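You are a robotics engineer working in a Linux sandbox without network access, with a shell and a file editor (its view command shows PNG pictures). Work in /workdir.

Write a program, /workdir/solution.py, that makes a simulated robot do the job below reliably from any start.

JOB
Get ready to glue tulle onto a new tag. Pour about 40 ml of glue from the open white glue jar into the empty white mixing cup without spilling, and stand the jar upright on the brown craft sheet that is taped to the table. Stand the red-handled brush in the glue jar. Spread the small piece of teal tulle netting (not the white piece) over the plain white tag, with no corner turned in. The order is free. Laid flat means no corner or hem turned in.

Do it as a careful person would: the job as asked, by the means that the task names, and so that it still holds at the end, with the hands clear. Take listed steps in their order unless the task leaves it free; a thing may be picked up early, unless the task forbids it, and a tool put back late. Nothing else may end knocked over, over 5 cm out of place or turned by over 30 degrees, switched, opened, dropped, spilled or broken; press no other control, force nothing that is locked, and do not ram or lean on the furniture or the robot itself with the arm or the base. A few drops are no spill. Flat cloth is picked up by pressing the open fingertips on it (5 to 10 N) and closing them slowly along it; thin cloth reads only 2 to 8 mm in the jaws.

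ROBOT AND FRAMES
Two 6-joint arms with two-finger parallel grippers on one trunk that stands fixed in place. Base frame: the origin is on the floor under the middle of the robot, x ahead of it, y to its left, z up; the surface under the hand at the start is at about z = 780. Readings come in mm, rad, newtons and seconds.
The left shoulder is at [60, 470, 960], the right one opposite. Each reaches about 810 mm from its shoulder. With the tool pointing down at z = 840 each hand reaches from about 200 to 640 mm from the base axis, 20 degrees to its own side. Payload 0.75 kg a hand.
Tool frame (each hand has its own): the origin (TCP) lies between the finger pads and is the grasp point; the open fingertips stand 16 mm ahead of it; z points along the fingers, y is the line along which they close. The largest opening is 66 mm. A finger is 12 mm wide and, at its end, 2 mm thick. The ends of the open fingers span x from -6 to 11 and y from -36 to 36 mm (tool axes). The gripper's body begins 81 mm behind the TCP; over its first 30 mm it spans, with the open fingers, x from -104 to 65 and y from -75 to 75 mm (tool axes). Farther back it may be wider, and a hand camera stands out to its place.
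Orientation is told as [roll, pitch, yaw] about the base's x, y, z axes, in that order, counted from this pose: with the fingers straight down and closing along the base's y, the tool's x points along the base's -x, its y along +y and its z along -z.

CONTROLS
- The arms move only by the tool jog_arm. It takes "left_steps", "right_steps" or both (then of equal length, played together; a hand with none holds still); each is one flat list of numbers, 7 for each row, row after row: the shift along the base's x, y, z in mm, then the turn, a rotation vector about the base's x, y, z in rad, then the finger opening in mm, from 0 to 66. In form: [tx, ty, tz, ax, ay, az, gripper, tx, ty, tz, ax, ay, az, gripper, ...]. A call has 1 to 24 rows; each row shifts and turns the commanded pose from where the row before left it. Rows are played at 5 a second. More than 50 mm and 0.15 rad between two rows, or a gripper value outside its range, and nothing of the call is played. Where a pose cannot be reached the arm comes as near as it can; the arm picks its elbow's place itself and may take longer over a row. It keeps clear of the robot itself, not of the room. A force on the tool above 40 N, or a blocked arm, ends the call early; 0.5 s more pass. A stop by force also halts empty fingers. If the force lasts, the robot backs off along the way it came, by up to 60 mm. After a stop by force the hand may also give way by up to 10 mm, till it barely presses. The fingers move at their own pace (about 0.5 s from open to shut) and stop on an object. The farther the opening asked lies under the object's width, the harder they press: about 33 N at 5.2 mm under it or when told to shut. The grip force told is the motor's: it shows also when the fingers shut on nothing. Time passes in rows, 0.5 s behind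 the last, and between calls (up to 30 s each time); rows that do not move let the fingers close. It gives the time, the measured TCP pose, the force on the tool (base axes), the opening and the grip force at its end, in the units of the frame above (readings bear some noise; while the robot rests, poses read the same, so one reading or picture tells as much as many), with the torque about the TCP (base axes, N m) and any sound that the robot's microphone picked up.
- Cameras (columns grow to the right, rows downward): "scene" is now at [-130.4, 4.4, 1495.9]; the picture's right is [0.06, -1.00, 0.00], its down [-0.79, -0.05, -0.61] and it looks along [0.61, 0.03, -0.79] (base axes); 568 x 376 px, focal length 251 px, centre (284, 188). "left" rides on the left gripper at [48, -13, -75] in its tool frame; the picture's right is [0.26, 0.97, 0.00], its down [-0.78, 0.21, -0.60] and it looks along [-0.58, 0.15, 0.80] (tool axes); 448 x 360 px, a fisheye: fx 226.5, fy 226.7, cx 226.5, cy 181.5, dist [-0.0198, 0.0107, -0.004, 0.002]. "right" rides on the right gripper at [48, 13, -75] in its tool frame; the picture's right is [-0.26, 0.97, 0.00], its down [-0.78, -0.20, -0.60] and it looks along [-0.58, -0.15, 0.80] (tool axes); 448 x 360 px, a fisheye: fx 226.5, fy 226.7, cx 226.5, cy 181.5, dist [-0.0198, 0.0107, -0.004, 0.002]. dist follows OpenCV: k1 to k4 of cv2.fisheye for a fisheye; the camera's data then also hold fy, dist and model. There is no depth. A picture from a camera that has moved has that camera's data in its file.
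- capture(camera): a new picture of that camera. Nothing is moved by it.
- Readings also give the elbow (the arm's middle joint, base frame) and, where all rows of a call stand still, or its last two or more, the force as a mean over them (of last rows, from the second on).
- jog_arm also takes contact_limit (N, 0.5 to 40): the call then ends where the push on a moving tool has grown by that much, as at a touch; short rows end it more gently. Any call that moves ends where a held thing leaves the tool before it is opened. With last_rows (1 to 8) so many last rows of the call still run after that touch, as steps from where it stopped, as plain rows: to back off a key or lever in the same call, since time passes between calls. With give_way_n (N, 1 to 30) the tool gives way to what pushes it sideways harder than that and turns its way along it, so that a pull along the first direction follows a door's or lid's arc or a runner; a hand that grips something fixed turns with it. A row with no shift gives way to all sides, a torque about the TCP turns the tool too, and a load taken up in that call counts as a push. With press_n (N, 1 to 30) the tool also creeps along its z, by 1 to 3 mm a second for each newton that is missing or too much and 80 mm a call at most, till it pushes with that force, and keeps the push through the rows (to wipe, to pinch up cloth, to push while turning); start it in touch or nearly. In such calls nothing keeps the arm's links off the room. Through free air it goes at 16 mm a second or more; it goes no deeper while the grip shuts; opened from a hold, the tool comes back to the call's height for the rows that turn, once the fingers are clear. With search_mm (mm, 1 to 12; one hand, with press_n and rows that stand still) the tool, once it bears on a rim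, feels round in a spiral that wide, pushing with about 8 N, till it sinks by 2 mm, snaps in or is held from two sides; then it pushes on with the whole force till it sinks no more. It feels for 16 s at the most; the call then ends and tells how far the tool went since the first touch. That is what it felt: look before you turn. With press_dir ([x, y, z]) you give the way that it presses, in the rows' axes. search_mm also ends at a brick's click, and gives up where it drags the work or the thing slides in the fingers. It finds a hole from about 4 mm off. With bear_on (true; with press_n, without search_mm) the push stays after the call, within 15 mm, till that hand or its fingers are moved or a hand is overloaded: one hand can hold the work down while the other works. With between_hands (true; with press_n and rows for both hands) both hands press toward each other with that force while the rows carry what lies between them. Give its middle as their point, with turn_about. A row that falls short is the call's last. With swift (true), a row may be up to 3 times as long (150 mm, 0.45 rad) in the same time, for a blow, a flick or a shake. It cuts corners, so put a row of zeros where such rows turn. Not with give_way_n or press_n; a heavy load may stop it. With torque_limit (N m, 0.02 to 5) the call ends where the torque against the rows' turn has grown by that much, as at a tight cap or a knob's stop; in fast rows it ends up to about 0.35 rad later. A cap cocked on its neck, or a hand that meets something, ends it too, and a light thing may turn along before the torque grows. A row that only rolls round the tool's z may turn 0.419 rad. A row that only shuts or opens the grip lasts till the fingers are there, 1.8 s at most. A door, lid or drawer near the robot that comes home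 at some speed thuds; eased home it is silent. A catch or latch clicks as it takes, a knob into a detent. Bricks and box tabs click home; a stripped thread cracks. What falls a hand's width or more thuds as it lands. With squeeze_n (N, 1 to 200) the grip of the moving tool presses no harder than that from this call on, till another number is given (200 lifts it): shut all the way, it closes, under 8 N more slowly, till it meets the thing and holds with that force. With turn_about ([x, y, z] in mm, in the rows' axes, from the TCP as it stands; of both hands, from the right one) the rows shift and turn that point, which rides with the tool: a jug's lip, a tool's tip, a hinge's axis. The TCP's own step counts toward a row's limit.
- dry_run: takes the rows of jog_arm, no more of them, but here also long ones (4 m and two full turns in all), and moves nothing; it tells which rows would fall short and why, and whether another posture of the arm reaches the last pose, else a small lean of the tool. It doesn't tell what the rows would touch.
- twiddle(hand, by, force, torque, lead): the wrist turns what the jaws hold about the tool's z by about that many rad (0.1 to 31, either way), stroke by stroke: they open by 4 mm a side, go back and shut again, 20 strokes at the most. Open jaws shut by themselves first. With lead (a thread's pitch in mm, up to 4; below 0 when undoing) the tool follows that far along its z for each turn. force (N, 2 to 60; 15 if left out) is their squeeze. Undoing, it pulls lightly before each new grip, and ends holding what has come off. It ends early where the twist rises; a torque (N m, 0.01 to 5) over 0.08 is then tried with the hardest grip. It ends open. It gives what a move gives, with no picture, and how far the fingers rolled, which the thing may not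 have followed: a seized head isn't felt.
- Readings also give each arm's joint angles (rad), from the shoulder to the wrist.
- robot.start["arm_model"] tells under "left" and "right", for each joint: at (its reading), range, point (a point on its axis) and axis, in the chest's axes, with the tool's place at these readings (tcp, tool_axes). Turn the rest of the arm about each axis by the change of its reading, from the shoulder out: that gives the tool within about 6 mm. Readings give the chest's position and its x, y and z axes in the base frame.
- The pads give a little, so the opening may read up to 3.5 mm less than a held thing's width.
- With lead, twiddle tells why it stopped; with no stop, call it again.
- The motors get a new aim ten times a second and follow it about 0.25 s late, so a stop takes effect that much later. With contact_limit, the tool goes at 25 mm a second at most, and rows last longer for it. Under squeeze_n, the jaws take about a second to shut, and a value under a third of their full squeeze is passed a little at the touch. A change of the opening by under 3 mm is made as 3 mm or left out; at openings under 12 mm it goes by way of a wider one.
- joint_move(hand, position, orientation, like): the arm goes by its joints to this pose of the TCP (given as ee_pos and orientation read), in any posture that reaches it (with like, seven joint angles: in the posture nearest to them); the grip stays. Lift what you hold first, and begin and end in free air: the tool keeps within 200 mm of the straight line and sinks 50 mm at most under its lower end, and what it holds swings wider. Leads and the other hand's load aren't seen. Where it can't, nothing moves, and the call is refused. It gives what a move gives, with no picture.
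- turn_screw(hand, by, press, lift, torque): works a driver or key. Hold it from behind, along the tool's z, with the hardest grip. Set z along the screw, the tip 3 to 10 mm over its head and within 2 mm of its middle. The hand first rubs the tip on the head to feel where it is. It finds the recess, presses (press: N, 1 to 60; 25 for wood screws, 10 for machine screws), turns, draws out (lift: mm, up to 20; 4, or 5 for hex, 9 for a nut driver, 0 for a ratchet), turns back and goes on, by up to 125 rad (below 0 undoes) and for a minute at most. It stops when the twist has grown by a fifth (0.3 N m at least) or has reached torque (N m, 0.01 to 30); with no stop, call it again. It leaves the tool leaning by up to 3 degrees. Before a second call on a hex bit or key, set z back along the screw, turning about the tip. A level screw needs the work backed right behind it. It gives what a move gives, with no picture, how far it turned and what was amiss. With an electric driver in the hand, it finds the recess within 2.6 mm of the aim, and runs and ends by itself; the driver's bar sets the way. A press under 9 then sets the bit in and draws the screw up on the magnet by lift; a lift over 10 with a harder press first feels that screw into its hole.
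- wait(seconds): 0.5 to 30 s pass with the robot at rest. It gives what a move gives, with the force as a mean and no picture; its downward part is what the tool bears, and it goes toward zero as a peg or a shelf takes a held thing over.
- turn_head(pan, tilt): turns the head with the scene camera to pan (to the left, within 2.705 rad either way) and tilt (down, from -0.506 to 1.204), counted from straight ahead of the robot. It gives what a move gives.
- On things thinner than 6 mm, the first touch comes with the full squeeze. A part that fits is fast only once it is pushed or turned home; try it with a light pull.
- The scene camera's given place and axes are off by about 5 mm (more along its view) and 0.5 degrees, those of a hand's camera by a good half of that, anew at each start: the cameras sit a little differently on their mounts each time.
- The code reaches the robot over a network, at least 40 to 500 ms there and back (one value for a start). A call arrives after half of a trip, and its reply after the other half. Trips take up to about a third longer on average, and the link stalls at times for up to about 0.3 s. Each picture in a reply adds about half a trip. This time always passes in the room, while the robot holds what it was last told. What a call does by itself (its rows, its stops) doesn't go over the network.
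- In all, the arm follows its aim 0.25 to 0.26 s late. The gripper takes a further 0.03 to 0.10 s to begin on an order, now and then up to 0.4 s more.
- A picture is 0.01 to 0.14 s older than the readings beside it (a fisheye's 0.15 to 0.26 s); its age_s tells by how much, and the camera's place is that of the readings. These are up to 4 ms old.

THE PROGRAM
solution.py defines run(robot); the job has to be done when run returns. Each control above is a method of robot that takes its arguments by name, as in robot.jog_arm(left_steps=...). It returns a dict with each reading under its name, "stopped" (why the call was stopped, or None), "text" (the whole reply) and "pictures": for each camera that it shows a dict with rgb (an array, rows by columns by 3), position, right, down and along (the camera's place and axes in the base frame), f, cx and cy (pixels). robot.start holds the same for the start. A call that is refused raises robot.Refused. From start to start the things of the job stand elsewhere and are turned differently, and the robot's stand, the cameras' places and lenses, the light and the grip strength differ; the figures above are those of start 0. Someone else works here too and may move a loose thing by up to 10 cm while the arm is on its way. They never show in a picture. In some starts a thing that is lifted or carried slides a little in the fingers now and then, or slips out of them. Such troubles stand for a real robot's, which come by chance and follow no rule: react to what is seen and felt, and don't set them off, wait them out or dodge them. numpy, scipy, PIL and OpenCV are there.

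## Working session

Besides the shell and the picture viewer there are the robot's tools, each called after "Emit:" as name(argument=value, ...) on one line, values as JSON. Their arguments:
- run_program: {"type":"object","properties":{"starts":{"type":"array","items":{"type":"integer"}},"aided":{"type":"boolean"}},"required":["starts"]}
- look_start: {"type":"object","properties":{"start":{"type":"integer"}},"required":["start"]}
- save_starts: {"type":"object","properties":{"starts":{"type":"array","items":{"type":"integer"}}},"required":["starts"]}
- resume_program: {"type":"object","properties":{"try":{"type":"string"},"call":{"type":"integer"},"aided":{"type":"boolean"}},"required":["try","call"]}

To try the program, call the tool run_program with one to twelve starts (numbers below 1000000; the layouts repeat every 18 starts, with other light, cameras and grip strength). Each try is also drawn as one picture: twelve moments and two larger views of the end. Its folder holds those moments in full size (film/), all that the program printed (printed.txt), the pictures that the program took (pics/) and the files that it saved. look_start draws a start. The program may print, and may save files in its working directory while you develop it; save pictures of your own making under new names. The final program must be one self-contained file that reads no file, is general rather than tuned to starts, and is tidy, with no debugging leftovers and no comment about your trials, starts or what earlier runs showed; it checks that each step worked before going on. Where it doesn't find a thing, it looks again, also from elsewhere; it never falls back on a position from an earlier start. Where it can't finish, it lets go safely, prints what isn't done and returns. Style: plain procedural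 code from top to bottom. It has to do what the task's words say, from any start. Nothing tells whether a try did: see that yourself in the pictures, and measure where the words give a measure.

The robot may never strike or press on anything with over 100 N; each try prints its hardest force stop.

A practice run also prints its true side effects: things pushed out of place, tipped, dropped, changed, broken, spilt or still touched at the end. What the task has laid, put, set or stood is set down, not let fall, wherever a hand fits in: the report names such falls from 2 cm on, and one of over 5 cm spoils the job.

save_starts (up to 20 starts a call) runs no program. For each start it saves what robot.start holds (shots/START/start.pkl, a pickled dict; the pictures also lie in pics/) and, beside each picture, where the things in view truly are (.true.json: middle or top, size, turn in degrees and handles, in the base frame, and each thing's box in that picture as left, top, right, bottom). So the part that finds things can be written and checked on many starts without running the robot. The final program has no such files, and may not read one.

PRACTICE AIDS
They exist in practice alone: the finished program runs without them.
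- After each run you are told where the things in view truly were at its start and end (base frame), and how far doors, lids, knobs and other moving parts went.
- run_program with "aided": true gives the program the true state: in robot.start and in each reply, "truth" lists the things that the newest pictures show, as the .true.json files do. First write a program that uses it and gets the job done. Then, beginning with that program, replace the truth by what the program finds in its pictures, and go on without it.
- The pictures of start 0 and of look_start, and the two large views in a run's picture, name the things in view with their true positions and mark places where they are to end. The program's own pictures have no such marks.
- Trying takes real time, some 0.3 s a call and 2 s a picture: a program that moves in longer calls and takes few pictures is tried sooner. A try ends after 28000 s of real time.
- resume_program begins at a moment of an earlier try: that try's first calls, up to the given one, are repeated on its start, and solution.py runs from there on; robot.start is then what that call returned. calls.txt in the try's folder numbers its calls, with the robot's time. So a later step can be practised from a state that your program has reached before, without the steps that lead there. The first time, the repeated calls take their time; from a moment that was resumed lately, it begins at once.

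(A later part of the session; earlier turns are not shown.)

```bash
cd /workdir && sed -n 1,420p solution.py
```

```text
"""Pour 40 ml of glue, stand the jar on the craft sheet with the brush in it, spread the tulle on the tag."""
from itertools import product

import cv2
import numpy as np
from scipy.ndimage import gaussian_filter1d, maximum_filter1d, uniform_filter
from scipy.optimize import least_squares
from scipy.spatial.transform import Rotation

TABLE = 780.0
JAR_HEIGHT, CRUST_RADIUS, MOUTH_RADIUS = 85.0, 24.0, 22.5
CUP_HEIGHT, CUP_RADIUS = 51.0, 39.0
CUP_DEPTH, CUP_FLOOR, CUP_FLARE = 49.0, 27.0, 0.22
UP = np.array([0.0, 0.0, 1.0])
STATE = {}


class Unfinished(Exception):
    """A step that went wrong; its text says how."""


# ---------------------------------------------------------------- arm geometry

SHOULDER = {'left': np.array([60.0, 470.0, 960.0]), 'right': np.array([60.0, -470.0, 960.0])}
JOINT_SIGN = {'left': np.array([-1, 1, 1, -1, 1, -1]), 'right': np.ones(6)}
UPPER_ARM, FOREARM, HAND = 305.9, 300.0, 199.8
ELBOW_OFFSET = np.arctan2(60.0, 300.0)
JOINT_LOW = np.array([-3.054, -1.815, 0.035, -3.054, -1.833, -3.054])
JOINT_HIGH = np.array([3.054, 1.222, 3.107, 3.054, 2.199, 3.054])
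JOINT_LAG = np.array([0.002, 0.012, 0.007, 0.001, 0.003, 0.003])
FINGERS_DOWN = np.diag([-1.0, 1.0, -1.0])
FINGERTIPS = np.array([4.0, 0.0, 16.0])
HAND_BALLS = np.array([[52, -13, -85, 32], [0, 25, -40, 22], [0, -25, -40, 22], [0, 45, -112, 34], [0, -45, -112, 34],
                       [-70, 0, -112, 38], [35, 0, -135, 35]], float)


def rx(a):
    return np.array([[1, 0, 0], [0, np.cos(a), -np.sin(a)], [0, np.sin(a), np.cos(a)]])


def ry(a):
    return np.array([[np.cos(a), 0, np.sin(a)], [0, 1, 0], [-np.sin(a), 0, np.cos(a)]])


def rz(a):
    return np.array([[np.cos(a), -np.sin(a), 0], [np.sin(a), np.cos(a), 0], [0, 0, 1]])


def turn(vector):
    return Rotation.from_rotvec(vector).as_matrix()


def turn_of(matrix):
    return Rotation.from_matrix(matrix).as_rotvec()


def unit(v):
    return np.asarray(v, float) / np.linalg.norm(v)


def heading(angle):
    return np.array([np.cos(angle), np.sin(angle), 0.0])


def angle_of(direction):
    return np.arctan2(direction[1], direction[0])


def apart(a, b):
    """Level distance between two points."""
    return np.hypot(a[0] - b[0], a[1] - b[1])


def bearing(hand, point):
    """Direction of a point as seen from the shoulder."""
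    return angle_of(point[:2] - SHOULDER[hand][:2])


def attitude(azimuth, lean, roll=0.0):
    """Tool axes with the fingers leaning from the vertical toward an azimuth."""
    return rz(azimuth) @ ry(-lean) @ FINGERS_DOWN @ rz(roll)


def tipped(azimuth, lean):
    """The turn that leans fingers from the vertical toward an azimuth."""
    return turn(heading(azimuth - np.pi / 2) * lean)


def forward(hand, q):
    waist = rz(q[0])
    elbow = SHOULDER[hand] + UPPER_ARM * (waist @ ry(q[1] + ELBOW_OFFSET))[:, 2]
    forearm = waist @ ry(q[1] + q[2] - np.pi / 2)
    axes = forearm @ rx(q[3]) @ ry(q[4]) @ rx(q[5]) @ ry(np.pi / 2)
    return elbow + FOREARM * forearm[:, 0] + HAND * axes[:, 2], axes


def inverse(hand, position, axes, near=0.0):
    """Joint angles for a pose (the wrist posture nearest to `near`), or None out of reach."""
    wrist = position - HAND * axes[:, 2] - SHOULDER[hand]
    span = np.linalg.norm(wrist)
    if not 60 < span < UPPER_ARM + FOREARM - 1:
        return None
    waist = np.arctan2(wrist[1], wrist[0])
    shoulder = (np.arctan2(np.hypot(wrist[0], wrist[1]), wrist[2]) - ELBOW_OFFSET
                - np.arccos((UPPER_ARM ** 2 + span ** 2 - FOREARM ** 2) / (2 * UPPER_ARM * span)))
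    elbow = ELBOW_OFFSET + np.arccos((span ** 2 - UPPER_ARM ** 2 - FOREARM ** 2) / (2 * UPPER_ARM * FOREARM))
    w = (rz(waist) @ ry(shoulder + elbow - np.pi / 2)).T @ axes @ ry(-np.pi / 2)
    postures = [np.array([waist, shoulder, elbow, np.arctan2(s * w[1, 0], -s * w[2, 0]),
                          s * np.arccos(np.clip(w[0, 0], -1, 1)), np.arctan2(s * w[0, 1], s * w[0, 2])])
                for s in (1, -1)]
    return min(postures, key=lambda q: np.abs(q - near).sum())


def in_reach(hand, position, axes, span=590.0):
    """Whether the arm takes a pose with some room to spare."""
    q = inverse(hand, position, axes)
    return (q is not None and np.linalg.norm(position - HAND * axes[:, 2] - SHOULDER[hand]) < span
            and (q > JOINT_LOW + 0.07).all() and (q < JOINT_HIGH - 0.07).all())


def pulled_in(hand, position, axes, span=600.0):
    """The pose, shifted toward the shoulder if the arm is too short for it."""
    wrist = position - HAND * axes[:, 2] - SHOULDER[hand]
    most = np.sqrt(max(span ** 2 - wrist[2] ** 2, 1.0))
    return position - wrist * [1, 1, 0] * max(0.0, 1 - most / np.hypot(wrist[0], wrist[1])), axes


def clearance(position, axes, others=('jar', 'cup')):
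    """The least gap between the hand's bulk and the table or the standing things."""
    middles, radii = position + HAND_BALLS[:, :3] @ axes.T, HAND_BALLS[:, 3]
    gaps = [middles[:, 2] - radii - TABLE + 15]
    for name, radius, height in (('jar', 34.0, JAR_HEIGHT), ('cup', CUP_RADIUS, CUP_HEIGHT)):
        if name in others and name in STATE['seen']:
            aside = np.linalg.norm((middles - STATE['seen'][name]['at'])[:, :2], axis=1) - radius
            gaps.append(np.hypot(np.maximum(aside, 0), np.maximum(middles[:, 2] - TABLE - height, 0)) - radii)
    return np.min(gaps)


def line(start, end, step=24.0, twist=0.09):
    """Poses along the straight way between two poses, without the first."""
    shift, rotation = end[0] - start[0], turn_of(end[1] @ start[1].T)
    count = max(1, int(np.ceil(max(np.linalg.norm(shift) / step, np.linalg.norm(rotation) / twist))))
    return [(start[0] + shift * f, turn(rotation * f) @ start[1]) for f in np.arange(1, count + 1) / count]


# ---------------------------------------------------------------- moving

SAFE_HEIGHT = 945.0
PRESS_DEPTH = 22.0
PARKED = {'left': np.array([300.0, 560.0, 1080.0]), 'right': np.array([300.0, -480.0, 1050.0])}


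def reading(name):
    return np.array(STATE['reply'][name], float)


def pose(hand):
    turned = Rotation.from_euler('xyz', reading(hand + '_orientation')).as_matrix()
    return reading(hand + '_ee_pos'), turned @ FINGERS_DOWN


def opening(hand):
    return float(reading(hand + '_gripper_width'))


def joints(hand):
    measured = np.delete(reading(hand + '_joint angles'), 2) * JOINT_SIGN[hand]
    exact = inverse(hand, *pose(hand), near=measured)
    return measured if exact is None or np.abs(exact - measured).max() > 0.03 else exact


def jog(robot, hand, rows):
    """Play rows of shift and turn with the present grip; returns why they stopped, or None."""
    for first in range(0, len(rows), 24):
        steps = [float(v) for row in rows[first:first + 24] for v in (*row, STATE['grip'][hand])]
        STATE['reply'] = robot.jog_arm(**{hand + '_steps': steps})
        load = STATE['load'].get(hand)
        if load and opening(hand) < load['least']:
            del STATE['load'][hand]
            STATE['seen'][load['name']]['at'][:2] = pose(hand)[0][:2]
            raise Unfinished(f"the {load['name']} slipped out of the fingers")
        if STATE['reply']['stopped']:
            break
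    return STATE['reply']['stopped']


def follow(robot, hand, poses):
    """Go through poses, leading each joint by the lag of its friction. A stopped move is taken up again twice."""
    for _ in range(3):
        q, lag = joints(hand), STATE['lag'][hand]
        last, turning, rows = forward(hand, q + lag), q, []
        for aim in poses:
            q = inverse(hand, *pulled_in(hand, *aim), near=q)
            if q is None:
                raise Unfinished('a pose is out of reach')
            moving = np.abs(q - turning) > 0.002
            lag = np.where(moving, np.sign(q - turning) * JOINT_LAG, lag)
            turning = np.where(moving, q, turning)
            for row_end in line(last, forward(hand, q + lag), 48.0, 0.145):
                rows.append(np.r_[row_end[0] - last[0], turn_of(row_end[1] @ last[1].T)])
                last = row_end
        STATE['lag'][hand] = lag
        if not jog(robot, hand, rows):
            return
        STATE['lag'][hand], now = np.zeros(6), pose(hand)
        nearest = int(np.argmin([len(line(now, aim, 2.0, 0.01)) for aim in poses]))
        poses = line(now, poses[nearest], 10.0, 0.05) + poses[nearest + 1:]
    raise Unfinished(f"the {hand} arm was stopped: {STATE['reply']['stopped']}")


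def move(robot, hand, position, axes, step=20.0, within=None):
    """Go straight to a pose; with `within` (mm), correct until the readings are that near."""
    follow(robot, hand, line(pose(hand), (position, axes), step))
    for _ in range(4 if within else 0):
        now = pose(hand)
        if np.linalg.norm(now[0] - position) < within and np.linalg.norm(turn_of(now[1] @ axes.T)) < 0.02:
            break
        follow(robot, hand, line(now, (position, axes)))


def glide(robot, hand, corners, step):
    """Go from where the hand is through some poses, easing in and out."""
    fine = [p for a, b in zip([pose(hand)] + corners, corners) for p in line(a, b, step / 8, step / 2100)]
    times = np.linspace(0, 1, 3 + int(len(fine) / 8 * 1.4))[1:]
    follow(robot, hand, [fine[int(round(t * t * (3 - 2 * t) * (len(fine) - 1)))] for t in times])


def travel(robot, hand, position, axes, step=36.0, floor=SAFE_HEIGHT):
    """Rise over everything on the table, swing the joints round to a pose and sink to it."""
    def raised(place, tool):
        return pulled_in(hand, np.r_[place[:2], max(place[2], floor)], tool, 590.0)

    first, last = inverse(hand, *raised(*pose(hand)), near=joints(hand)), inverse(hand, *raised(position, axes))
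    if first is None or last is None:
        raise Unfinished('a pose is out of reach')
    swing = np.linspace(first, last, 2 + int(np.abs(last - first).max() / 0.15))
    glide(robot, hand, [raised(*forward(hand, q)) for q in swing] + [(position, axes)], step)


def work_fingers(robot, hand, widths, press=None):
    """Take the fingers through these openings, one in each row; with `press` (N) the hand bears down meanwhile."""
    STATE['grip'][hand] = float(widths[-1])
    steps = {hand + '_steps': [float(v) for width in widths for v in (0, 0, 0, 0, 0, 0, width)]}
    STATE['reply'] = robot.jog_arm(**steps, **(dict(press_n=press, press_dir=[0, 0, -1]) if press else {}))
    if press and not STATE['reply']['stopped']:
        (position, axes), q = pose(hand), joints(hand)
        STATE['lag'][hand] = inverse(hand, *pulled_in(hand, position - PRESS_DEPTH * UP, axes), near=q) - q


def touch_down(robot, hand, position, axes, press):
    """Sink slowly to a pose in which something touches, and on till the hand bears down with `press` N.

    Each stage of the way starts from the readings, and so makes up for what friction took from the one before.
    """
    for stage in position + np.outer((12, 5, 0), UP):
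        if pose(hand)[0][2] > stage[2] + 1:
            follow(robot, hand, line(pose(hand), (stage, axes), 3.0) + [(stage, axes)])
    work_fingers(robot, hand, [STATE['grip'][hand]] * 10, press)


def ease_off(robot, hand):
    """Take back most of the push that a press has left."""
    jog(robot, hand, [np.r_[0, 0, PRESS_DEPTH / 4, 0, 0, 0]] * 3)
    STATE['lag'][hand] = STATE['lag'][hand] / 4


def hold(hand, name, least):
    """Note what the fingers have shut on, and where; from now on an opening under `least` means that it is lost."""
    if opening(hand) < least:
        raise Unfinished(f'the fingers missed the {name}')
    STATE['load'][hand] = dict(name=name, least=least, taken=pose(hand))


def release(robot, hand, widths):
    STATE['load'].pop(hand, None)
    work_fingers(robot, hand, widths)


def rise(robot, hand, height=60.0):
    move(robot, hand, pose(hand)[0] + height * UP, pose(hand)[1], step=8)


def park(robot, hand):
    if np.linalg.norm(pose(hand)[0] - PARKED[hand]) > 40:
        STATE['grip'][hand] = 66.0
        travel(robot, hand, PARKED[hand], attitude(0, 0), floor=1000.0)


# ---------------------------------------------------------------- pictures

CAMERA_PLACE = {'left': np.array([48.0, -13.0, -75.0]), 'right': np.array([48.0, 13.0, -75.0])}
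FINGER_OUTLINES = np.array([[[9.1, -49.2, 2], [8.6, -33.6, 16], [-1.0, -33.5, 16], [-15.2, -37.6, -3]],
                            [[9.4, 49.3, 2], [8.8, 33.7, 16], [-0.6, 33.5, 16], [-4.9, 32.8, -3]]])
GREY, BLUE, GREEN, TEAL = 0, 1, 2, 3


def overexposed(picture):
    return (picture['rgb'].max(2) > 250).mean()


def look(robot, camera, tries=3):
    """The least overexposed of a few new pictures, with its shades: log grey, blue and green over red, and teal."""
    pictures = []
    while len(pictures) < tries and all(overexposed(picture) > 0.12 for picture in pictures):
        pictures.append(robot.capture(camera=camera)['pictures'][camera])
    picture = dict(min(pictures, key=overexposed))
    for name in ('position', 'right', 'down', 'along'):
        picture[name] = np.array(picture[name], float)
    if camera in STATE['mount']:
        picture['position'] = picture['position'] + pose(camera)[1] @ STATE['mount'][camera]
    logs = np.log(cv2.GaussianBlur(picture['rgb'].astype(np.float32), (0, 0), 0.7) + 10)
    teal = np.log(picture['rgb'].astype(np.float32) + 10) @ np.float32([-0.7, 1.0, -0.3])
    picture['shades'] = np.dstack([logs.mean(2), logs[..., 2] - logs[..., 0], logs[..., 1] - logs[..., 0], teal])
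    return picture


def steady_look(robot, camera):
    """A picture whose shades are the mean of several, for less grain."""
    pictures = [look(robot, camera, 1) for _ in range(4)]
    return dict(min(pictures, key=overexposed), shades=np.mean([picture['shades'] for picture in pictures], 0))


def project(picture, points):
    """Pixels (column, row) of points in the base frame."""
    d = np.asarray(points, float) - picture['position']
    x, y, z = d @ picture['right'], d @ picture['down'], d @ picture['along']
    if 'dist' in picture:
        off = np.hypot(x, y) + 1e-9
        angle = np.arctan2(off, z)
        scale = angle * np.polyval([*picture['dist'][::-1], 1.0], np.minimum(angle, 1.5) ** 2) / off
    else:
        scale = 1 / np.maximum(z, 1e-6)
    return np.stack([picture['cx'] + picture['f'] * x * scale,
                     picture['cy'] + picture.get('fy', picture['f']) * y * scale], -1)


def sample(picture, points, image=None):
    """The picture's shades, or an image's values, at a 2-D array of points; NaN outside the picture."""
    image = picture['shades'] if image is None else image
    pixels = project(picture, points).astype(np.float32)
    return cv2.remap(image.astype(np.float32), pixels[..., 0], pixels[..., 1], cv2.INTER_LINEAR,
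                     borderMode=cv2.BORDER_CONSTANT, borderValue=[np.nan] * 4)


def grid(middle, half, cell, across=(1, 0, 0), along=(0, 1, 0)):
    """Points of a square round `middle`: columns run `across`, rows `along`."""
    steps = np.arange(-int(half / cell), int(half / cell) + 1) * cell
    return middle + steps[None, :, None] * np.array(across) + steps[:, None, None] * np.array(along)


def on_plane(picture, points, through, normal=UP):
    """Where the lines of sight to the points cross a plane."""
    sight = points - picture['position']
    return picture['position'] + sight * ((through - picture['position']) @ normal / (sight @ normal))[..., None]


def rescaled(picture, point, scale):
    """Where a thing truly is that looks `scale` times too large when taken to be at `point`."""
    return picture['position'] + (point - picture['position']) / scale


def against_table(picture, middle):
    """The picture's shades less those of the bare table round `middle`; dark specks in glare count as teal."""
    points, brightest = grid(np.r_[middle[:2], TABLE], 240, 4), picture['rgb'].max(2)
    seen = np.isfinite(sample(picture, points, brightest)) & (points[..., 0] < 560)
    if seen.sum() < 100:
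        return picture['shades'] * np.nan
    near, level = sample(picture, points)[seen], sample(picture, points, brightest)[seen]
    table = np.median(near[near[:, GREY] >= np.percentile(near[:, GREY], 60)], 0)
    exposed = (level < 245) & (level > 0.8 * min(np.percentile(level, 85), 245))
    if exposed.any():
        table[BLUE:] = np.median(near[exposed, BLUE:], 0)
    shades = picture['shades'] - table
    specks = cv2.morphologyEx(picture['rgb'][..., 0], cv2.MORPH_BLACKHAT, disc(3)) / 255
    shades[..., TEAL] = np.where(brightest > 250, np.clip(3 * (specks - 0.016), 0, 0.1), shades[..., TEAL])
    return shades


def on_workplace(points):
    """Whether points lie on the near part of the table, clear of the supplies along its back."""
    return (points[..., 0] > 200) & (points[..., 0] < 740)


def smooth(values, sigma):
    """A blur that leaves NaN out."""
    known = np.isfinite(values).astype(np.float32)
    total = cv2.GaussianBlur(np.nan_to_num(values).astype(np.float32), (0, 0), sigma)
    return np.where(known > 0, total / (cv2.GaussianBlur(known, (0, 0), sigma) + 1e-6), np.nan)


def patches(mask, least):
    """The connected parts of a mask with at least so many cells, the largest first."""
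    _, labels, stats, _ = cv2.connectedComponentsWithStats(mask.astype(np.uint8))
    areas = stats[:, cv2.CC_STAT_AREA]
    return [labels == k for k in np.argsort(-areas) if k and areas[k] >= least]


def disc(radius):
    return cv2.getStructuringElement(cv2.MORPH_ELLIPSE, (2 * int(radius) + 1,) * 2)


def fit_mount(picture):
    """How far the left camera sits from its given place (tool axes), by the outline of the open fingers."""
    position, axes = pose('left')
    outline = np.vstack([np.linspace(finger[k], finger[k + 1], 12) for finger in FINGER_OUTLINES for k in range(3)])
    edges = np.hypot(*np.gradient(np.log(np.minimum(cv2.GaussianBlur(picture['rgb'].mean(2), (0, 0), 1.0), 170) + 40)))
    shift = np.zeros(3)
    for reach, step in ((9, 1.0), (1, 0.2)):
        steps = np.arange(-reach, reach + step / 2, step)
        shifts = shift + np.stack(np.meshgrid(steps, steps, steps), -1).reshape(-1, 1, 3)
        scores = sample(picture, position + (outline - shifts) @ axes.T, edges).mean(1)
        shift = shifts[scores.argmax(), 0]
    return shift, scores.max()


# ---------------------------------------------------------------- finding the jar and the cup

def spokes(normal, count):
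    """Unit directions all round a normal."""
    across = unit(np.cross(normal, [0.3, 0.9, 0.1]))
```

```bash
cd /workdir && sed -n 420,900p solution.py
```

```text
    across = unit(np.cross(normal, [0.3, 0.9, 0.1]))
    angles = np.arange(count) * 2 * np.pi / count
    return np.outer(np.cos(angles), across) + np.outer(np.sin(angles), np.cross(normal, across))


def circles(middle, radii, normal=UP, count=72):
    """Points of circles: one row for each angle, one column for each radius."""
    return middle + spokes(normal, count)[:, None, :] * np.atleast_1d(radii)[None, :, None]


def fit_rings(picture, rings, guess, search, normal=UP, allowed=None, spread=0.15):
    """Middle of concentric edges, and the share of them that shows.

    Each ring is an image that rises outward there, its radius and the slope (per mm) that counts as an edge.
    """
    cell = max(0.5, 0.8 * np.linalg.norm(guess - picture['position']) / picture['f'], search / 150)
    largest = max(ring[1] for ring in rings)
    points = grid(guess, search + 1.4 * largest, cell, *spokes(normal, 4)[:2])
    barred = np.linalg.norm(points - guess, axis=2) > search
    if allowed:
        barred |= ~allowed(points)
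    slopes = []
    for image, radius, clear in rings:
        slope_y, slope_x = (np.nan_to_num(g) / cell for g in np.gradient(sample(picture, points, image)))
        size = np.hypot(slope_x, slope_y) + clear
        slopes.append((slope_x / size, slope_y / size, radius))
    reach = int(1.35 * largest / cell)
    y, x = np.mgrid[-reach:reach + 1, -reach:reach + 1] * cell
    r = np.hypot(x, y) + 1e-6
    best = -1.0, guess
    for scale in np.exp(np.arange(-spread, spread + 0.001, 0.025)):
        score = 0
        for slope_x, slope_y, radius in slopes:
            band = np.exp(-0.5 * ((r - radius * scale) / max(0.8, cell)) ** 2)
            band /= band.sum() * len(rings)
            score = (score + cv2.filter2D(slope_x, -1, band * x / r, borderType=cv2.BORDER_CONSTANT)
                     + cv2.filter2D(slope_y, -1, band * y / r, borderType=cv2.BORDER_CONSTANT))
        score[barred] = -1
        place = np.unravel_index(score.argmax(), score.shape)
        if score[place] > best[0]:
            best = score[place], rescaled(picture, points[place], scale)
    return best[1], best[0]


def slope(polar, sigma):
    """The outward rise per mm of a shade that is sampled along spokes in steps of 0.2 mm."""
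    return gaussian_filter1d(polar, sigma, 1, order=1) / 0.2


def rim_edge(polar):
    """The cup's rim shows as a fall of blue and a sharp step in grey."""
    grey = polar[..., GREY]
    return 0.3 * np.nan_to_num(abs(slope(grey, 3) - slope(grey, 10))) - slope(polar[..., BLUE], 3)


def pool_edge(polar):
    """The pool's edge shows as a rise of blue and a step in grey that is sharper than a shadow's."""
    grey = polar[..., GREY]
    return slope(polar[..., BLUE], 3) + np.nan_to_num(np.maximum(abs(slope(grey, 2)) - abs(slope(grey, 6)), 0))


def fit_edge(picture, guess, radius, search, spread, kind):
    """Middle, radius and clearness of a round edge of some kind in the level plane through `guess`."""
    middle, directions = np.array(guess, float), spokes(UP, 120)
    for reach, span in ((search, spread), (search / 4, spread / 2), (0.4, 1)):
        margin, count = int((1.5 * reach + 3) / 0.2), int(span / 0.2)
        radii = radius + 0.2 * np.arange(-count - margin, count + margin + 1)
        polar = gaussian_filter1d(sample(picture, circles(middle, radii, UP, 120)), 1.0, 0, mode='wrap')
        edge = np.nan_to_num(np.tanh(kind(polar) / 0.04))
        shifts = grid(np.zeros(3), reach * 1.01, reach / 6).reshape(-1, 3)
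        columns = np.round(shifts @ directions.T / 0.2).astype(int)[..., None] + margin + np.arange(2 * count + 1)
        scores = edge[np.arange(120)[:, None], columns].mean(1)
        best = scores.max(1).argmax()
        weights = np.maximum(scores[best] - scores[best].max() + 0.01, 0)
        middle, radius = middle + shifts[best], weights @ radii[margin:-margin] / weights.sum()
    return middle, radius, scores.max()


def fit_rim(picture, guess, search):
    """The middle of the cup's rim near a guess, and how clearly it shows."""
    middle, radius, clear = fit_edge(picture, guess, CUP_RADIUS, search, 3.5, rim_edge)
    return rescaled(picture, middle, radius / CUP_RADIUS), clear


def fit_crust(picture, guess, normal=UP, search=4.0):
    """Middle of the beaded ring of dried glue on the jar's lip, and how clearly it stands out."""
    image = np.log(picture['rgb'].mean(2) + 25)
    radii = np.arange(15, 33, 0.15)
    middle, angles = np.array(guess, float), np.arange(256) * 2 * np.pi / 256
    across, along = spokes(normal, 4)[:2]
    for reach in (search, 1.5, 0.6):
        polar = np.nan_to_num(sample(picture, circles(middle, radii, normal, 256), image), nan=5.0)
        ripple = gaussian_filter1d(polar, 1.0, 0, mode='wrap') - gaussian_filter1d(polar, 2.0, 0, mode='wrap')
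        ripple = gaussian_filter1d(np.sqrt(gaussian_filter1d(ripple ** 2, 3, 0, mode='wrap')), 1.5, 1)
        ripple /= ripple + np.percentile(ripple, 93) + 1e-9
        best = None
        for u, v in product(np.linspace(-reach, reach, max(13, int(3 * reach))), repeat=2):
            shift = np.round((u * np.cos(angles) + v * np.sin(angles)) / 0.15).astype(int)
            columns = np.clip(np.arange(30, 90) + shift[:, None], 0, len(radii) - 1)
            profile = np.take_along_axis(ripple, columns, 1).mean(0)
            if best is None or profile.max() > best[0].max():
                best = profile, u, v
        profile, u, v = best
        weight = np.maximum(profile - (0.7 * profile.max() + 0.3 * np.median(profile)), 0) + 1e-9
        radius = weight @ radii[30:90] / weight.sum()
        middle = rescaled(picture, middle + u * across + v * along, radius / CRUST_RADIUS)
    return middle, profile.max() - np.median(profile)


def blueness(shades):
    """Blue over red, without the black robot and the teal things."""
    return np.where((shades[..., GREY] > -1.25) & ~(smooth(shades[..., TEAL], 2) > 0.05), shades[..., BLUE], np.nan)


def round_things(picture, near, search, other):
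    """Up to two round things that aren't known to be the `other` one, each measured both as the cup and as the jar."""
    shades = against_table(picture, near)
    rim_plane, mouth_plane = (np.r_[near[:2], TABLE + height] for height in (CUP_HEIGHT, JAR_HEIGHT))
    grey = np.where(smooth(shades[..., TEAL], 4) > 0.05, np.nan, shades[..., GREY])
    blue = np.where(picture['rgb'].max(2) > 252, 0.0, blueness(shades))
    mouth_rings = [(grey, MOUTH_RADIUS, 0.03), (-np.clip(blue, -0.1, 0.15), 31.0, 0.01)]
    rim_rings = [(-np.clip(blue, -0.03, 0.3), CUP_RADIUS, 0.01)]
    rings, guess = (rim_rings, rim_plane) if other == 'jar' else (mouth_rings, mouth_plane)
    taken = [STATE['seen'][other]['at']] if other in STATE['seen'] else []

    def allowed(points):
        free = [np.linalg.norm(points - on_plane(picture, at, guess), axis=2) > 45 for at in taken]
        return on_workplace(points) & (np.linalg.norm(points - SHOULDER['left'], axis=2) < 710) & np.all(free, 0)

    for _ in range(2):
        middle, outline = fit_rings(picture, rings, guess, search, allowed=allowed, spread=0.1)
        taken.append(middle)
        rim, clear = fit_rim(picture, on_plane(picture, middle, rim_plane), 9)
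        mouth = on_plane(picture, middle, mouth_plane)
        mouth, share = fit_rings(picture, mouth_rings[:1], mouth, 15 if other == 'jar' else 5, spread=0.1)
        inner, lip = np.nan_to_num(sample(picture, circles(mouth, [18, 25.5]), shades[..., GREY])).T
        if outline > 0.28:
            yield dict(rim=rim, clear=clear, mouth=mouth, share=share, dark=np.median(lip) - np.percentile(inner, 25))


def find_cup(picture, near, search):
    """The middle of the cup's rim: a clean round edge that is bluer inside, with no dark mouth within it."""
    for thing in round_things(picture, near, search, 'jar'):
        misfit = abs(thing['rim'][2] - TABLE - CUP_HEIGHT - 4)
        score = thing['clear'] - 0.6 * max(0, thing['dark'] - 0.4) - 0.01 * max(0, misfit - 14)
        if score > 0.36:
            return dict(at=thing['rim'], score=score)
    return None


def find_jar(picture, near, search):
    """The middle of the jar's mouth: a pale ring that is much darker inside."""
    for thing in round_things(picture, near, search, 'cup'):
        score = thing['share'] + 0.5 * (min(thing['dark'], 1.0) - thing['clear'])
        if thing['share'] > 0.45 and score > 0.58 and thing['mouth'][2] > TABLE + JAR_HEIGHT - 15:
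            return dict(at=thing['mouth'], score=score)
    return None


def measure_glue(picture, rim):
    """Millilitres in the cup, from the size of the pool, whose edge climbs the cup's flaring wall."""
    _, radius, _ = fit_edge(picture, rim - 34 * UP, 29.5, 2.0, 5.0, pool_edge)
    levels = np.arange(0, CUP_DEPTH, 0.25)
    radii, height = CUP_FLOOR + CUP_FLARE * levels, (picture['position'] - rim)[2]
    volumes = np.pi * levels * (CUP_FLOOR ** 2 + CUP_FLOOR * radii + radii ** 2) / 3000
    return np.interp(radius / (height + 34), radii / (height + CUP_DEPTH - levels), volumes)


# ---------------------------------------------------------------- finding the flat things

TAG_OUTLINE = np.array([[-66, -33], [50, -33], [66, -19], [66, 19], [50, 33], [-66, 33], [-66, -33]], float)
TAG_RING = 55.0
HANDLE_LENGTH, HEAD_LENGTH = 135.0, 50.0
SHEET_SIZE = np.array([340.0, 520.0])


def tag_contrast(picture, image, ring, angles, scales, gap):
    """How much higher an image is just inside the outlines of tags in these poses than just outside."""
    sides = [(a, b, int(np.linalg.norm(b - a) / 5)) for a, b in zip(TAG_OUTLINE[:-1], TAG_OUTLINE[1:])]
    edge = np.vstack([np.linspace(a, b, n + 2)[1:-1] for a, b, n in sides]) - [TAG_RING, 0]
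    outward = np.vstack([np.tile(unit(b - a)[::-1] * [1, -1], (n, 1)) for a, b, n in sides])
    along = np.stack([np.cos(angles), np.sin(angles), 0 * angles], -1)[:, None] * np.reshape(scales, (-1, 1, 1))
    across = np.cross(UP, along)
    inner, outer = (sample(picture, np.reshape(ring, (-1, 1, 3)) + p[:, :1] * along + p[:, 1:] * across, image)
                    for p in (edge - gap * outward, edge + gap * outward))
    return np.nan_to_num(np.tanh((inner - outer) / 0.06)).mean(1)


def find_tag(picture, near, search):
    """The white tag, by its brown ring and its outline: its middle and the direction of its length."""
    shades = against_table(picture, near)
    blue = np.where(shades[..., GREY] > -1.0, blueness(shades), np.nan)
    points = grid(np.r_[near[:2], TABLE + 1], search + 70, 1.5)
    flat = sample(picture, points, blue)
    spot = np.nan_to_num(smooth(flat, 7) - smooth(flat, 2.5)) * on_workplace(points)
    peaks = np.argwhere((spot == cv2.dilate(spot, disc(10))) & (spot > 0.04))
    angles, best = np.radians(np.arange(0, 360, 4.0)), None
    for row, column in sorted(peaks, key=lambda p: -spot[tuple(p)])[:25]:
        scores = tag_contrast(picture, blue, points[row, column], angles, 1.0, 5.0)
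        if best is None or scores.max() > best[0]:
            best = scores.max(), np.r_[points[row, column], angles[scores.argmax()], 1.0]
    if best is None or best[0] < 0.3:
        return None
    fit = best[1]
    for gap, size in ((4, 2), (3, 1.5), (2, 1), (1.5, 0.6), (1.5, 0.3), (1.5, 0.15)):
        trials = fit + size * np.array(list(product((-1, 0, 1), repeat=5))) * [1, 1, 0, 0.012, 0.014]
        scores = tag_contrast(picture, blue, trials[:, :3], trials[:, 3], trials[:, 4], gap)
        fit = trials[scores.argmax()]
    middle = rescaled(picture, fit[:3] - TAG_RING * fit[4] * heading(fit[3]), fit[4])
    lighter = tag_contrast(picture, shades[..., GREY], fit[:3], fit[3:4], fit[4], 8.0)[0]
    ring = np.median(sample(picture, circles(fit[:3], [4, 5, 6]), shades[..., GREEN]))
    clear_outline = scores.max() > 0.55 and lighter > -0.1
    if middle[0] < 600 and (clear_outline or scores.max() > 0.28 and lighter > 0.1 and ring < -0.04):
        return dict(at=middle, angle=fit[3], score=scores.max())
    return None


def find_tulle(picture, near, search):
    """The teal tulle: its middle, its area and, for each side, the outward direction and the side's middle."""
    def solid(mask):
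        closed = cv2.morphologyEx(mask.astype(np.uint8), cv2.MORPH_CLOSE, disc(3))
        return cv2.morphologyEx(closed, cv2.MORPH_OPEN, disc(5))

    shades = against_table(picture, near)
    clear = cv2.erode((shades[..., GREY] > -0.9).astype(np.uint8), disc(2)) > 0
    points = grid(np.r_[near[:2], TABLE + 2], search + 60, 1.0)
    flat = smooth(sample(picture, points, np.where(clear, shades[..., TEAL], np.nan)), 2.0)
    for rough in patches(solid(flat > 0.011) & on_workplace(points), 2400):
        strength = np.nanpercentile(flat[rough], 60)
        part = max(patches(solid(rough & (flat > 0.42 * strength)), 1), key=np.sum, default=rough)
        whole = np.isfinite(flat[cv2.dilate(part.astype(np.uint8), disc(5)) > part]).mean()
        middle, size, angle = cv2.minAreaRect(points[part][:, :2].astype(np.float32))
        small_piece = part.sum() > 2400 and max(size) < 100
        if strength > 0.018 and whole > 0.75 and small_piece and middle[0] < 630 and middle[1] > -280:
            break
    else:
        return None
    middle, sides = np.r_[middle, TABLE + 2], []
    for quarter in range(4):
        outward = heading(np.radians(angle) + quarter * np.pi / 2)
        offsets = points[part] - middle
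        depth = (offsets @ outward)[np.abs(offsets @ np.cross(UP, outward)) < 15]
        sides.append((outward, middle + outward * (np.percentile(depth, 97) + 1.5 if len(depth) else 0)))
    return dict(at=middle, area=float(part.sum()), sides=sides, score=whole * min(1.0, part.sum() / 4500) + strength)


def red_line(picture, points):
    """The points of a grid that show the brush's red handle and the direction of their line, or None."""
    flat = sample(picture, points) - np.nanmedian(picture['shades'], (0, 1)) * [0, 1, 1, 0]
    red = (flat[..., GREEN] < -0.52) & (flat[..., BLUE] - flat[..., GREEN] > -0.35)
    for part in patches(cv2.morphologyEx(red.astype(np.uint8), cv2.MORPH_CLOSE, disc(2)), 150):
        middle = points[part].mean(0)
        _, spread, axes = np.linalg.svd(points[part] - middle, full_matrices=False)
        if spread[0] > 4 * spread[1]:
            cells = points[red][(np.abs((points[red] - middle) @ axes[:2].T) < [115, 7]).all(1)]
            return cells, np.linalg.svd(cells - cells.mean(0), full_matrices=False)[2][0]
    return None


def find_brush(picture, near, search):
    """The lying brush: the middle of its handle and the direction toward its bristles."""
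    handle = red_line(picture, grid(np.r_[near[:2], TABLE + 5], search + 90, 1.0))
    if handle is None:
        return None
    cells, along = handle
    first, last = np.percentile((cells - cells.mean(0)) @ along, [0.2, 99.8])
    if not 0.85 < (last - first) / HANDLE_LENGTH < 1.15:
        return None
    middle = rescaled(picture, cells.mean(0) + along * (first + last) / 2, (last - first + 1) / HANDLE_LENGTH)
    return dict(at=middle, along=along * -np.sign(first + last), score=1.0)


def find_sheet(picture):
    """The middle of the craft sheet: a rectangle of its size that is redder than the table round it."""
    points = grid(np.array([650.0, 50.0, TABLE]), 600, 4.0)
    flat = sample(picture, points, against_table(picture, np.array([420.0, 100.0])))
    pale = smooth(flat[..., GREEN] + 0.1 * flat[..., GREY], 1.5)
    cells, sides = (SHEET_SIZE[::-1] / 4).astype(int), []
    for axis, way in product((0, 1), (1, -1)):
        step = np.tanh(np.nan_to_num(np.gradient(pale, axis=axis)) * way / 0.01)
        edge = uniform_filter(step, np.where([axis, 1 - axis], cells, 1))
        sides.append(np.roll(maximum_filter1d(edge, 5, axis), -way * (cells[axis] // 2), axis))
    brown = (flat[..., GREEN] < -0.04) & (flat[..., GREY] > -0.9)
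    score = smooth(uniform_filter(brown.astype(float), cells, mode='constant') * np.mean(sides, 0), 1.5)
    return points.reshape(-1, 3)[score.argmax()] if score.max() > 0.15 else None


def on_sheet(points, margin):
    return (np.abs(points - STATE['sheet'])[..., :2] < SHEET_SIZE / 2 - margin).all(-1)


def find_bare_spot(picture, near, search):
    """A place for the jar on the sheet, in easy reach and smooth all over a disc wider than its foot."""
    points = grid(np.r_[near[:2], TABLE], search + 55, 1.5)
    flat = sample(picture, points, against_table(picture, near))
    grey = np.where(flat[..., GREY] > -1.1, flat[..., GREY], np.nan)
    texture = np.sqrt(smooth((smooth(grey, 0.7) - smooth(grey, 2.5)) ** 2, 3))
    foot = disc(38) / disc(38).sum()
    clutter = cv2.filter2D(np.nan_to_num(np.minimum(texture, 0.04), nan=0.04), -1, foot)
    distance = np.linalg.norm((points - SHOULDER['left'])[..., :2], axis=2)
    fits = on_sheet(points, 63) & (clutter < 0.012) & (distance < 690)
    cost = np.where(fits, clutter + distance / 50000, np.inf)
    place = np.unravel_index(cost.argmin(), cost.shape)
    return dict(at=points[place], score=-cost[place]) if fits.any() else None


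# ---------------------------------------------------------------- looking for things

FINDERS = {'jar': find_jar, 'cup': find_cup, 'tag': find_tag, 'tulle': find_tulle, 'brush': find_brush,
           'bare spot': find_bare_spot}
SURVEY = [np.array([x, y, TABLE])
          for x, y in ((360, 400), (470, 380), (470, 170), (350, 150), (410, -100), (300, -100))]
SWEEP = [np.array([x, y, TABLE]) for x, y in product((330, 490), (480, 330, 180, 30, -120))]


def sighting(hand, target, distance, axes, aside=12.0):
    """The pose with these axes in which the camera sees a target `aside` degrees off the fingers' line."""
    return target - distance * (axes @ ry(-np.radians(aside)))[:, 2] - axes @ CAMERA_PLACE[hand], axes


def look_at(robot, hand, target, distance, azimuth=None):
    """A picture of a place from above, leaning no more than reach needs."""
    outward = bearing(hand, target)
    upright = attitude(outward if azimuth is None else azimuth, 0)
    leans = np.radians(np.arange(0, 55, 3))
    views = [sighting(hand, target, distance, tipped(outward, lean) @ upright) for lean in leans]
    view = next((view for view in views if in_reach(hand, *view, 585)), views[-1])
    travel(robot, hand, *pulled_in(hand, *view), floor=min(SAFE_HEIGHT, max(view[0][2], 900.0)))
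    return look(robot, hand)


def notice(name, picture, near, search):
    """Look for a thing in a picture and keep what is found."""
    found = FINDERS[name](picture, near, search)
    if found:
        STATE['seen'][name] = found
    return found


def survey(robot):
    """Look over the whole workplace and keep the clearest sight of each thing."""
    pictures, shifts = [], []
    for place in SURVEY:
        pictures.append(look_at(robot, 'left', place, 330, 0.5 * bearing('left', place)))
        shifts.append(fit_mount(pictures[-1]))
    STATE['mount']['left'] = np.median([shift for shift, _ in sorted(shifts, key=lambda shift: -shift[1])[:3]], 0)
    for name in ('jar', 'cup', 'tag', 'tulle', 'brush'):
        finds = [found for picture, place in zip(pictures, SURVEY) if (found := FINDERS[name](picture, place, 230))]
        if finds:
            STATE['seen'][name] = max(finds, key=lambda found: found['score'])


def locate(robot, name, hand='left', azimuth=None, distance=215):
    """A close sight of a thing: where it was last seen, else round that place, else anywhere on the workplace."""
    last = STATE['seen'][name]['at'] if name in STATE['seen'] else SURVEY[0]
    places = [(last, distance)] + [(last + 70 * heading(a), 300) for a in np.radians([180, 0, 90, 270])]
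    places += [(place, 260) for place in sorted(SWEEP, key=lambda place: apart(place, last))]
    for place, far in places:
        found = notice(name, look_at(robot, hand, place, far, azimuth), place, 150 if far == distance else 190)
        if found and (far > distance or apart(found['at'], place) > 45):
            found = notice(name, look_at(robot, hand, found['at'], distance, azimuth), found['at'], 60)
        if found:
            return found
    raise Unfinished(f'the {name} was not found')


def locate_sheet(robot):
    """Find the craft sheet with the head's camera, both arms out of its view."""
    for hand in SHOULDER:
        park(robot, hand)
    for pan, tilt in product((0.1, 0.3, -0.1), (0.8, 0.65)):
        STATE['reply'] = robot.turn_head(pan=pan, tilt=tilt)
        middle = find_sheet(look(robot, 'scene'))
        if middle is not None:
            STATE['sheet'] = middle
            STATE['seen']['bare spot'] = dict(at=middle - 150 * heading(bearing('left', middle)))
            return
    raise Unfinished('the craft sheet was not found')


# ---------------------------------------------------------------- the tulle

PINCH_OPENING, CLOTH_WIDTH = 18.0, 0.35
HOVER, DRAG_HEIGHT = 105.0, 25.0
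PINCH_TO_MIDDLE, PINCH_TO_SWIVEL = 29.0, 45.0
TULLE_AREA, HEM_TO_MIDDLE = 5200.0, 37.0
PINCH_DEPTHS, PINCH_TILTS = (7.2, 7.6, 8.2, 9.0, 10.0), np.radians([0.0, 2.5, -2.0, 4.0])


def tips_at(point, axes):
    """The TCP that puts the lowest corner of the fingertips on a point."""
    return point - axes @ FINGERTIPS + UP * 5 * abs(axes[2, 0])


def lean_of(axes):
    return np.degrees(np.arccos(min(1.0, -axes[2, 2])))


def leaned_out(hand, point, axes):
    """Tool axes, leaned outward no more than the fingertips need to reach a point, and that lean in degrees."""
    for lean in range(45):
        leaned = tipped(bearing(hand, point), np.radians(lean)) @ axes
        if in_reach(hand, tips_at(point, leaned), leaned):
            return leaned, lean
    return leaned, np.inf


def pinch_axes(outward, hem):
    """The most upright tool axes that close across a hem with both fingertips on the table; None out of reach."""
    for lean, way in product(np.radians(np.arange(0, 41, 2)), (1, -1)):
        axes = attitude(angle_of(outward) + way * np.pi / 2, lean)
        low = tips_at(hem, axes)
        if in_reach('left', low, axes, 585) and in_reach('left', low - HOVER * axes[:, 2], axes, 598):
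            return axes
    return None


def drag_path(hem, outward, axes, middle, facing):
    """Cost and poses for drawing the pinched cloth low over the table till it lies on `middle`, its hem `facing` ahead.

    The hand turns as the trailing cloth does, so that the cloth is neither twisted nor pushed.
    """
    end = np.r_[(middle + PINCH_TO_MIDDLE * facing)[:2], hem[2]]
    shares = np.linspace(0, 1, 4 + int(apart(hem, end) / 7))[:, None]
    bend = end - 0.4 * apart(hem, end) * facing
    points = (1 - shares) ** 2 * hem + 2 * shares * (1 - shares) * bend + shares ** 2 * end
    yaws, pushed = [angle_of(outward)], 0.0
    for step in np.diff(points, axis=0):
        ahead, aside, _ = rz(-yaws[-1]) @ step
        pushed += max(0.0, -ahead)
        yaws.append(yaws[-1] + aside / PINCH_TO_SWIVEL)
    forced = angle_of(rz(-yaws[-1]) @ facing)
    poses, leans = [], []
    for point, yaw in zip(points, yaws + forced * shares[:, 0] ** 2):
        raised = point + UP * min(DRAG_HEIGHT, 16 + 0.3 * apart(point, end))
        leaned, lean = leaned_out('left', raised, rz(yaw - yaws[0]) @ axes)
        poses.append((tips_at(raised, leaned), leaned))
        leans.append(lean)
    gap = min(clearance(position - 8 * UP, leaned) for position, leaned in poses)
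    turned = np.degrees(np.abs(np.diff(yaws)).sum())
    return 2 * pushed + np.degrees(abs(forced)) + 0.4 * turned + 0.5 * max(leans) + 5 * max(0, 15 - gap), poses


def plan_drag(tulle, tag):
    """Cost, side to pinch, tool axes and final facing of the easiest drag onto the tag, by a hem on the hand's side."""
    plans = [(np.inf, None, None, None)]
    for outward, hem in tulle['sides']:
        axes = pinch_axes(outward, hem)
        if axes is not None:
            cramped = max(0, 12 - clearance(tips_at(hem, axes), axes))
            awkward = 5 * cramped + 0.5 * lean_of(axes) + 50 * (1 - outward[1])
            for quarter, slant in product(range(4), (0, -15, 15)):
                facing = heading(tag['angle'] + np.radians(90 * quarter + slant))
                cost = drag_path(hem, outward, axes, tag['at'], facing)[0] + awkward + 0.6 * abs(slant)
                plans.append((cost, (outward, hem), axes, facing))
    return min(plans, key=lambda plan: plan[0])


def plan_slide(tulle, tag, brush):
    """The shift that brings the tulle well into the left hand's reach, or as near as the tag and the brush allow."""
    outline = np.linspace(TAG_OUTLINE[:-1], TAG_OUTLINE[1:], 15).reshape(-1, 2)
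    obstacles = [(tag['at'] + outline @ rz(tag['angle']).T[:2], 21.0),
                 (brush['at'] + np.outer(np.linspace(-70, 120, 20), brush['along']), 9.0)]
    square = np.array([outward for outward, _ in tulle['sides']]).T

    def gaps(shift):
        return np.array([((points - tulle['at'] - shift) @ square).max(1).min() - HEM_TO_MIDDLE - margin
                         for points, margin in obstacles])

    def effort(shift):
        return max(apart(tulle['at'] + shift, SHOULDER['left']), 615) + 0.2 * np.linalg.norm(shift)

    shifts = [np.zeros(3)]
    for angle in np.radians(np.arange(75, 181, 15)):
        for length in range(20, 240, 5):
            if (gaps(length * heading(angle)) < np.minimum(gaps(0), 0)).any():
                break
            shifts.append(length * heading(angle))
    return min(shifts, key=effort)
```

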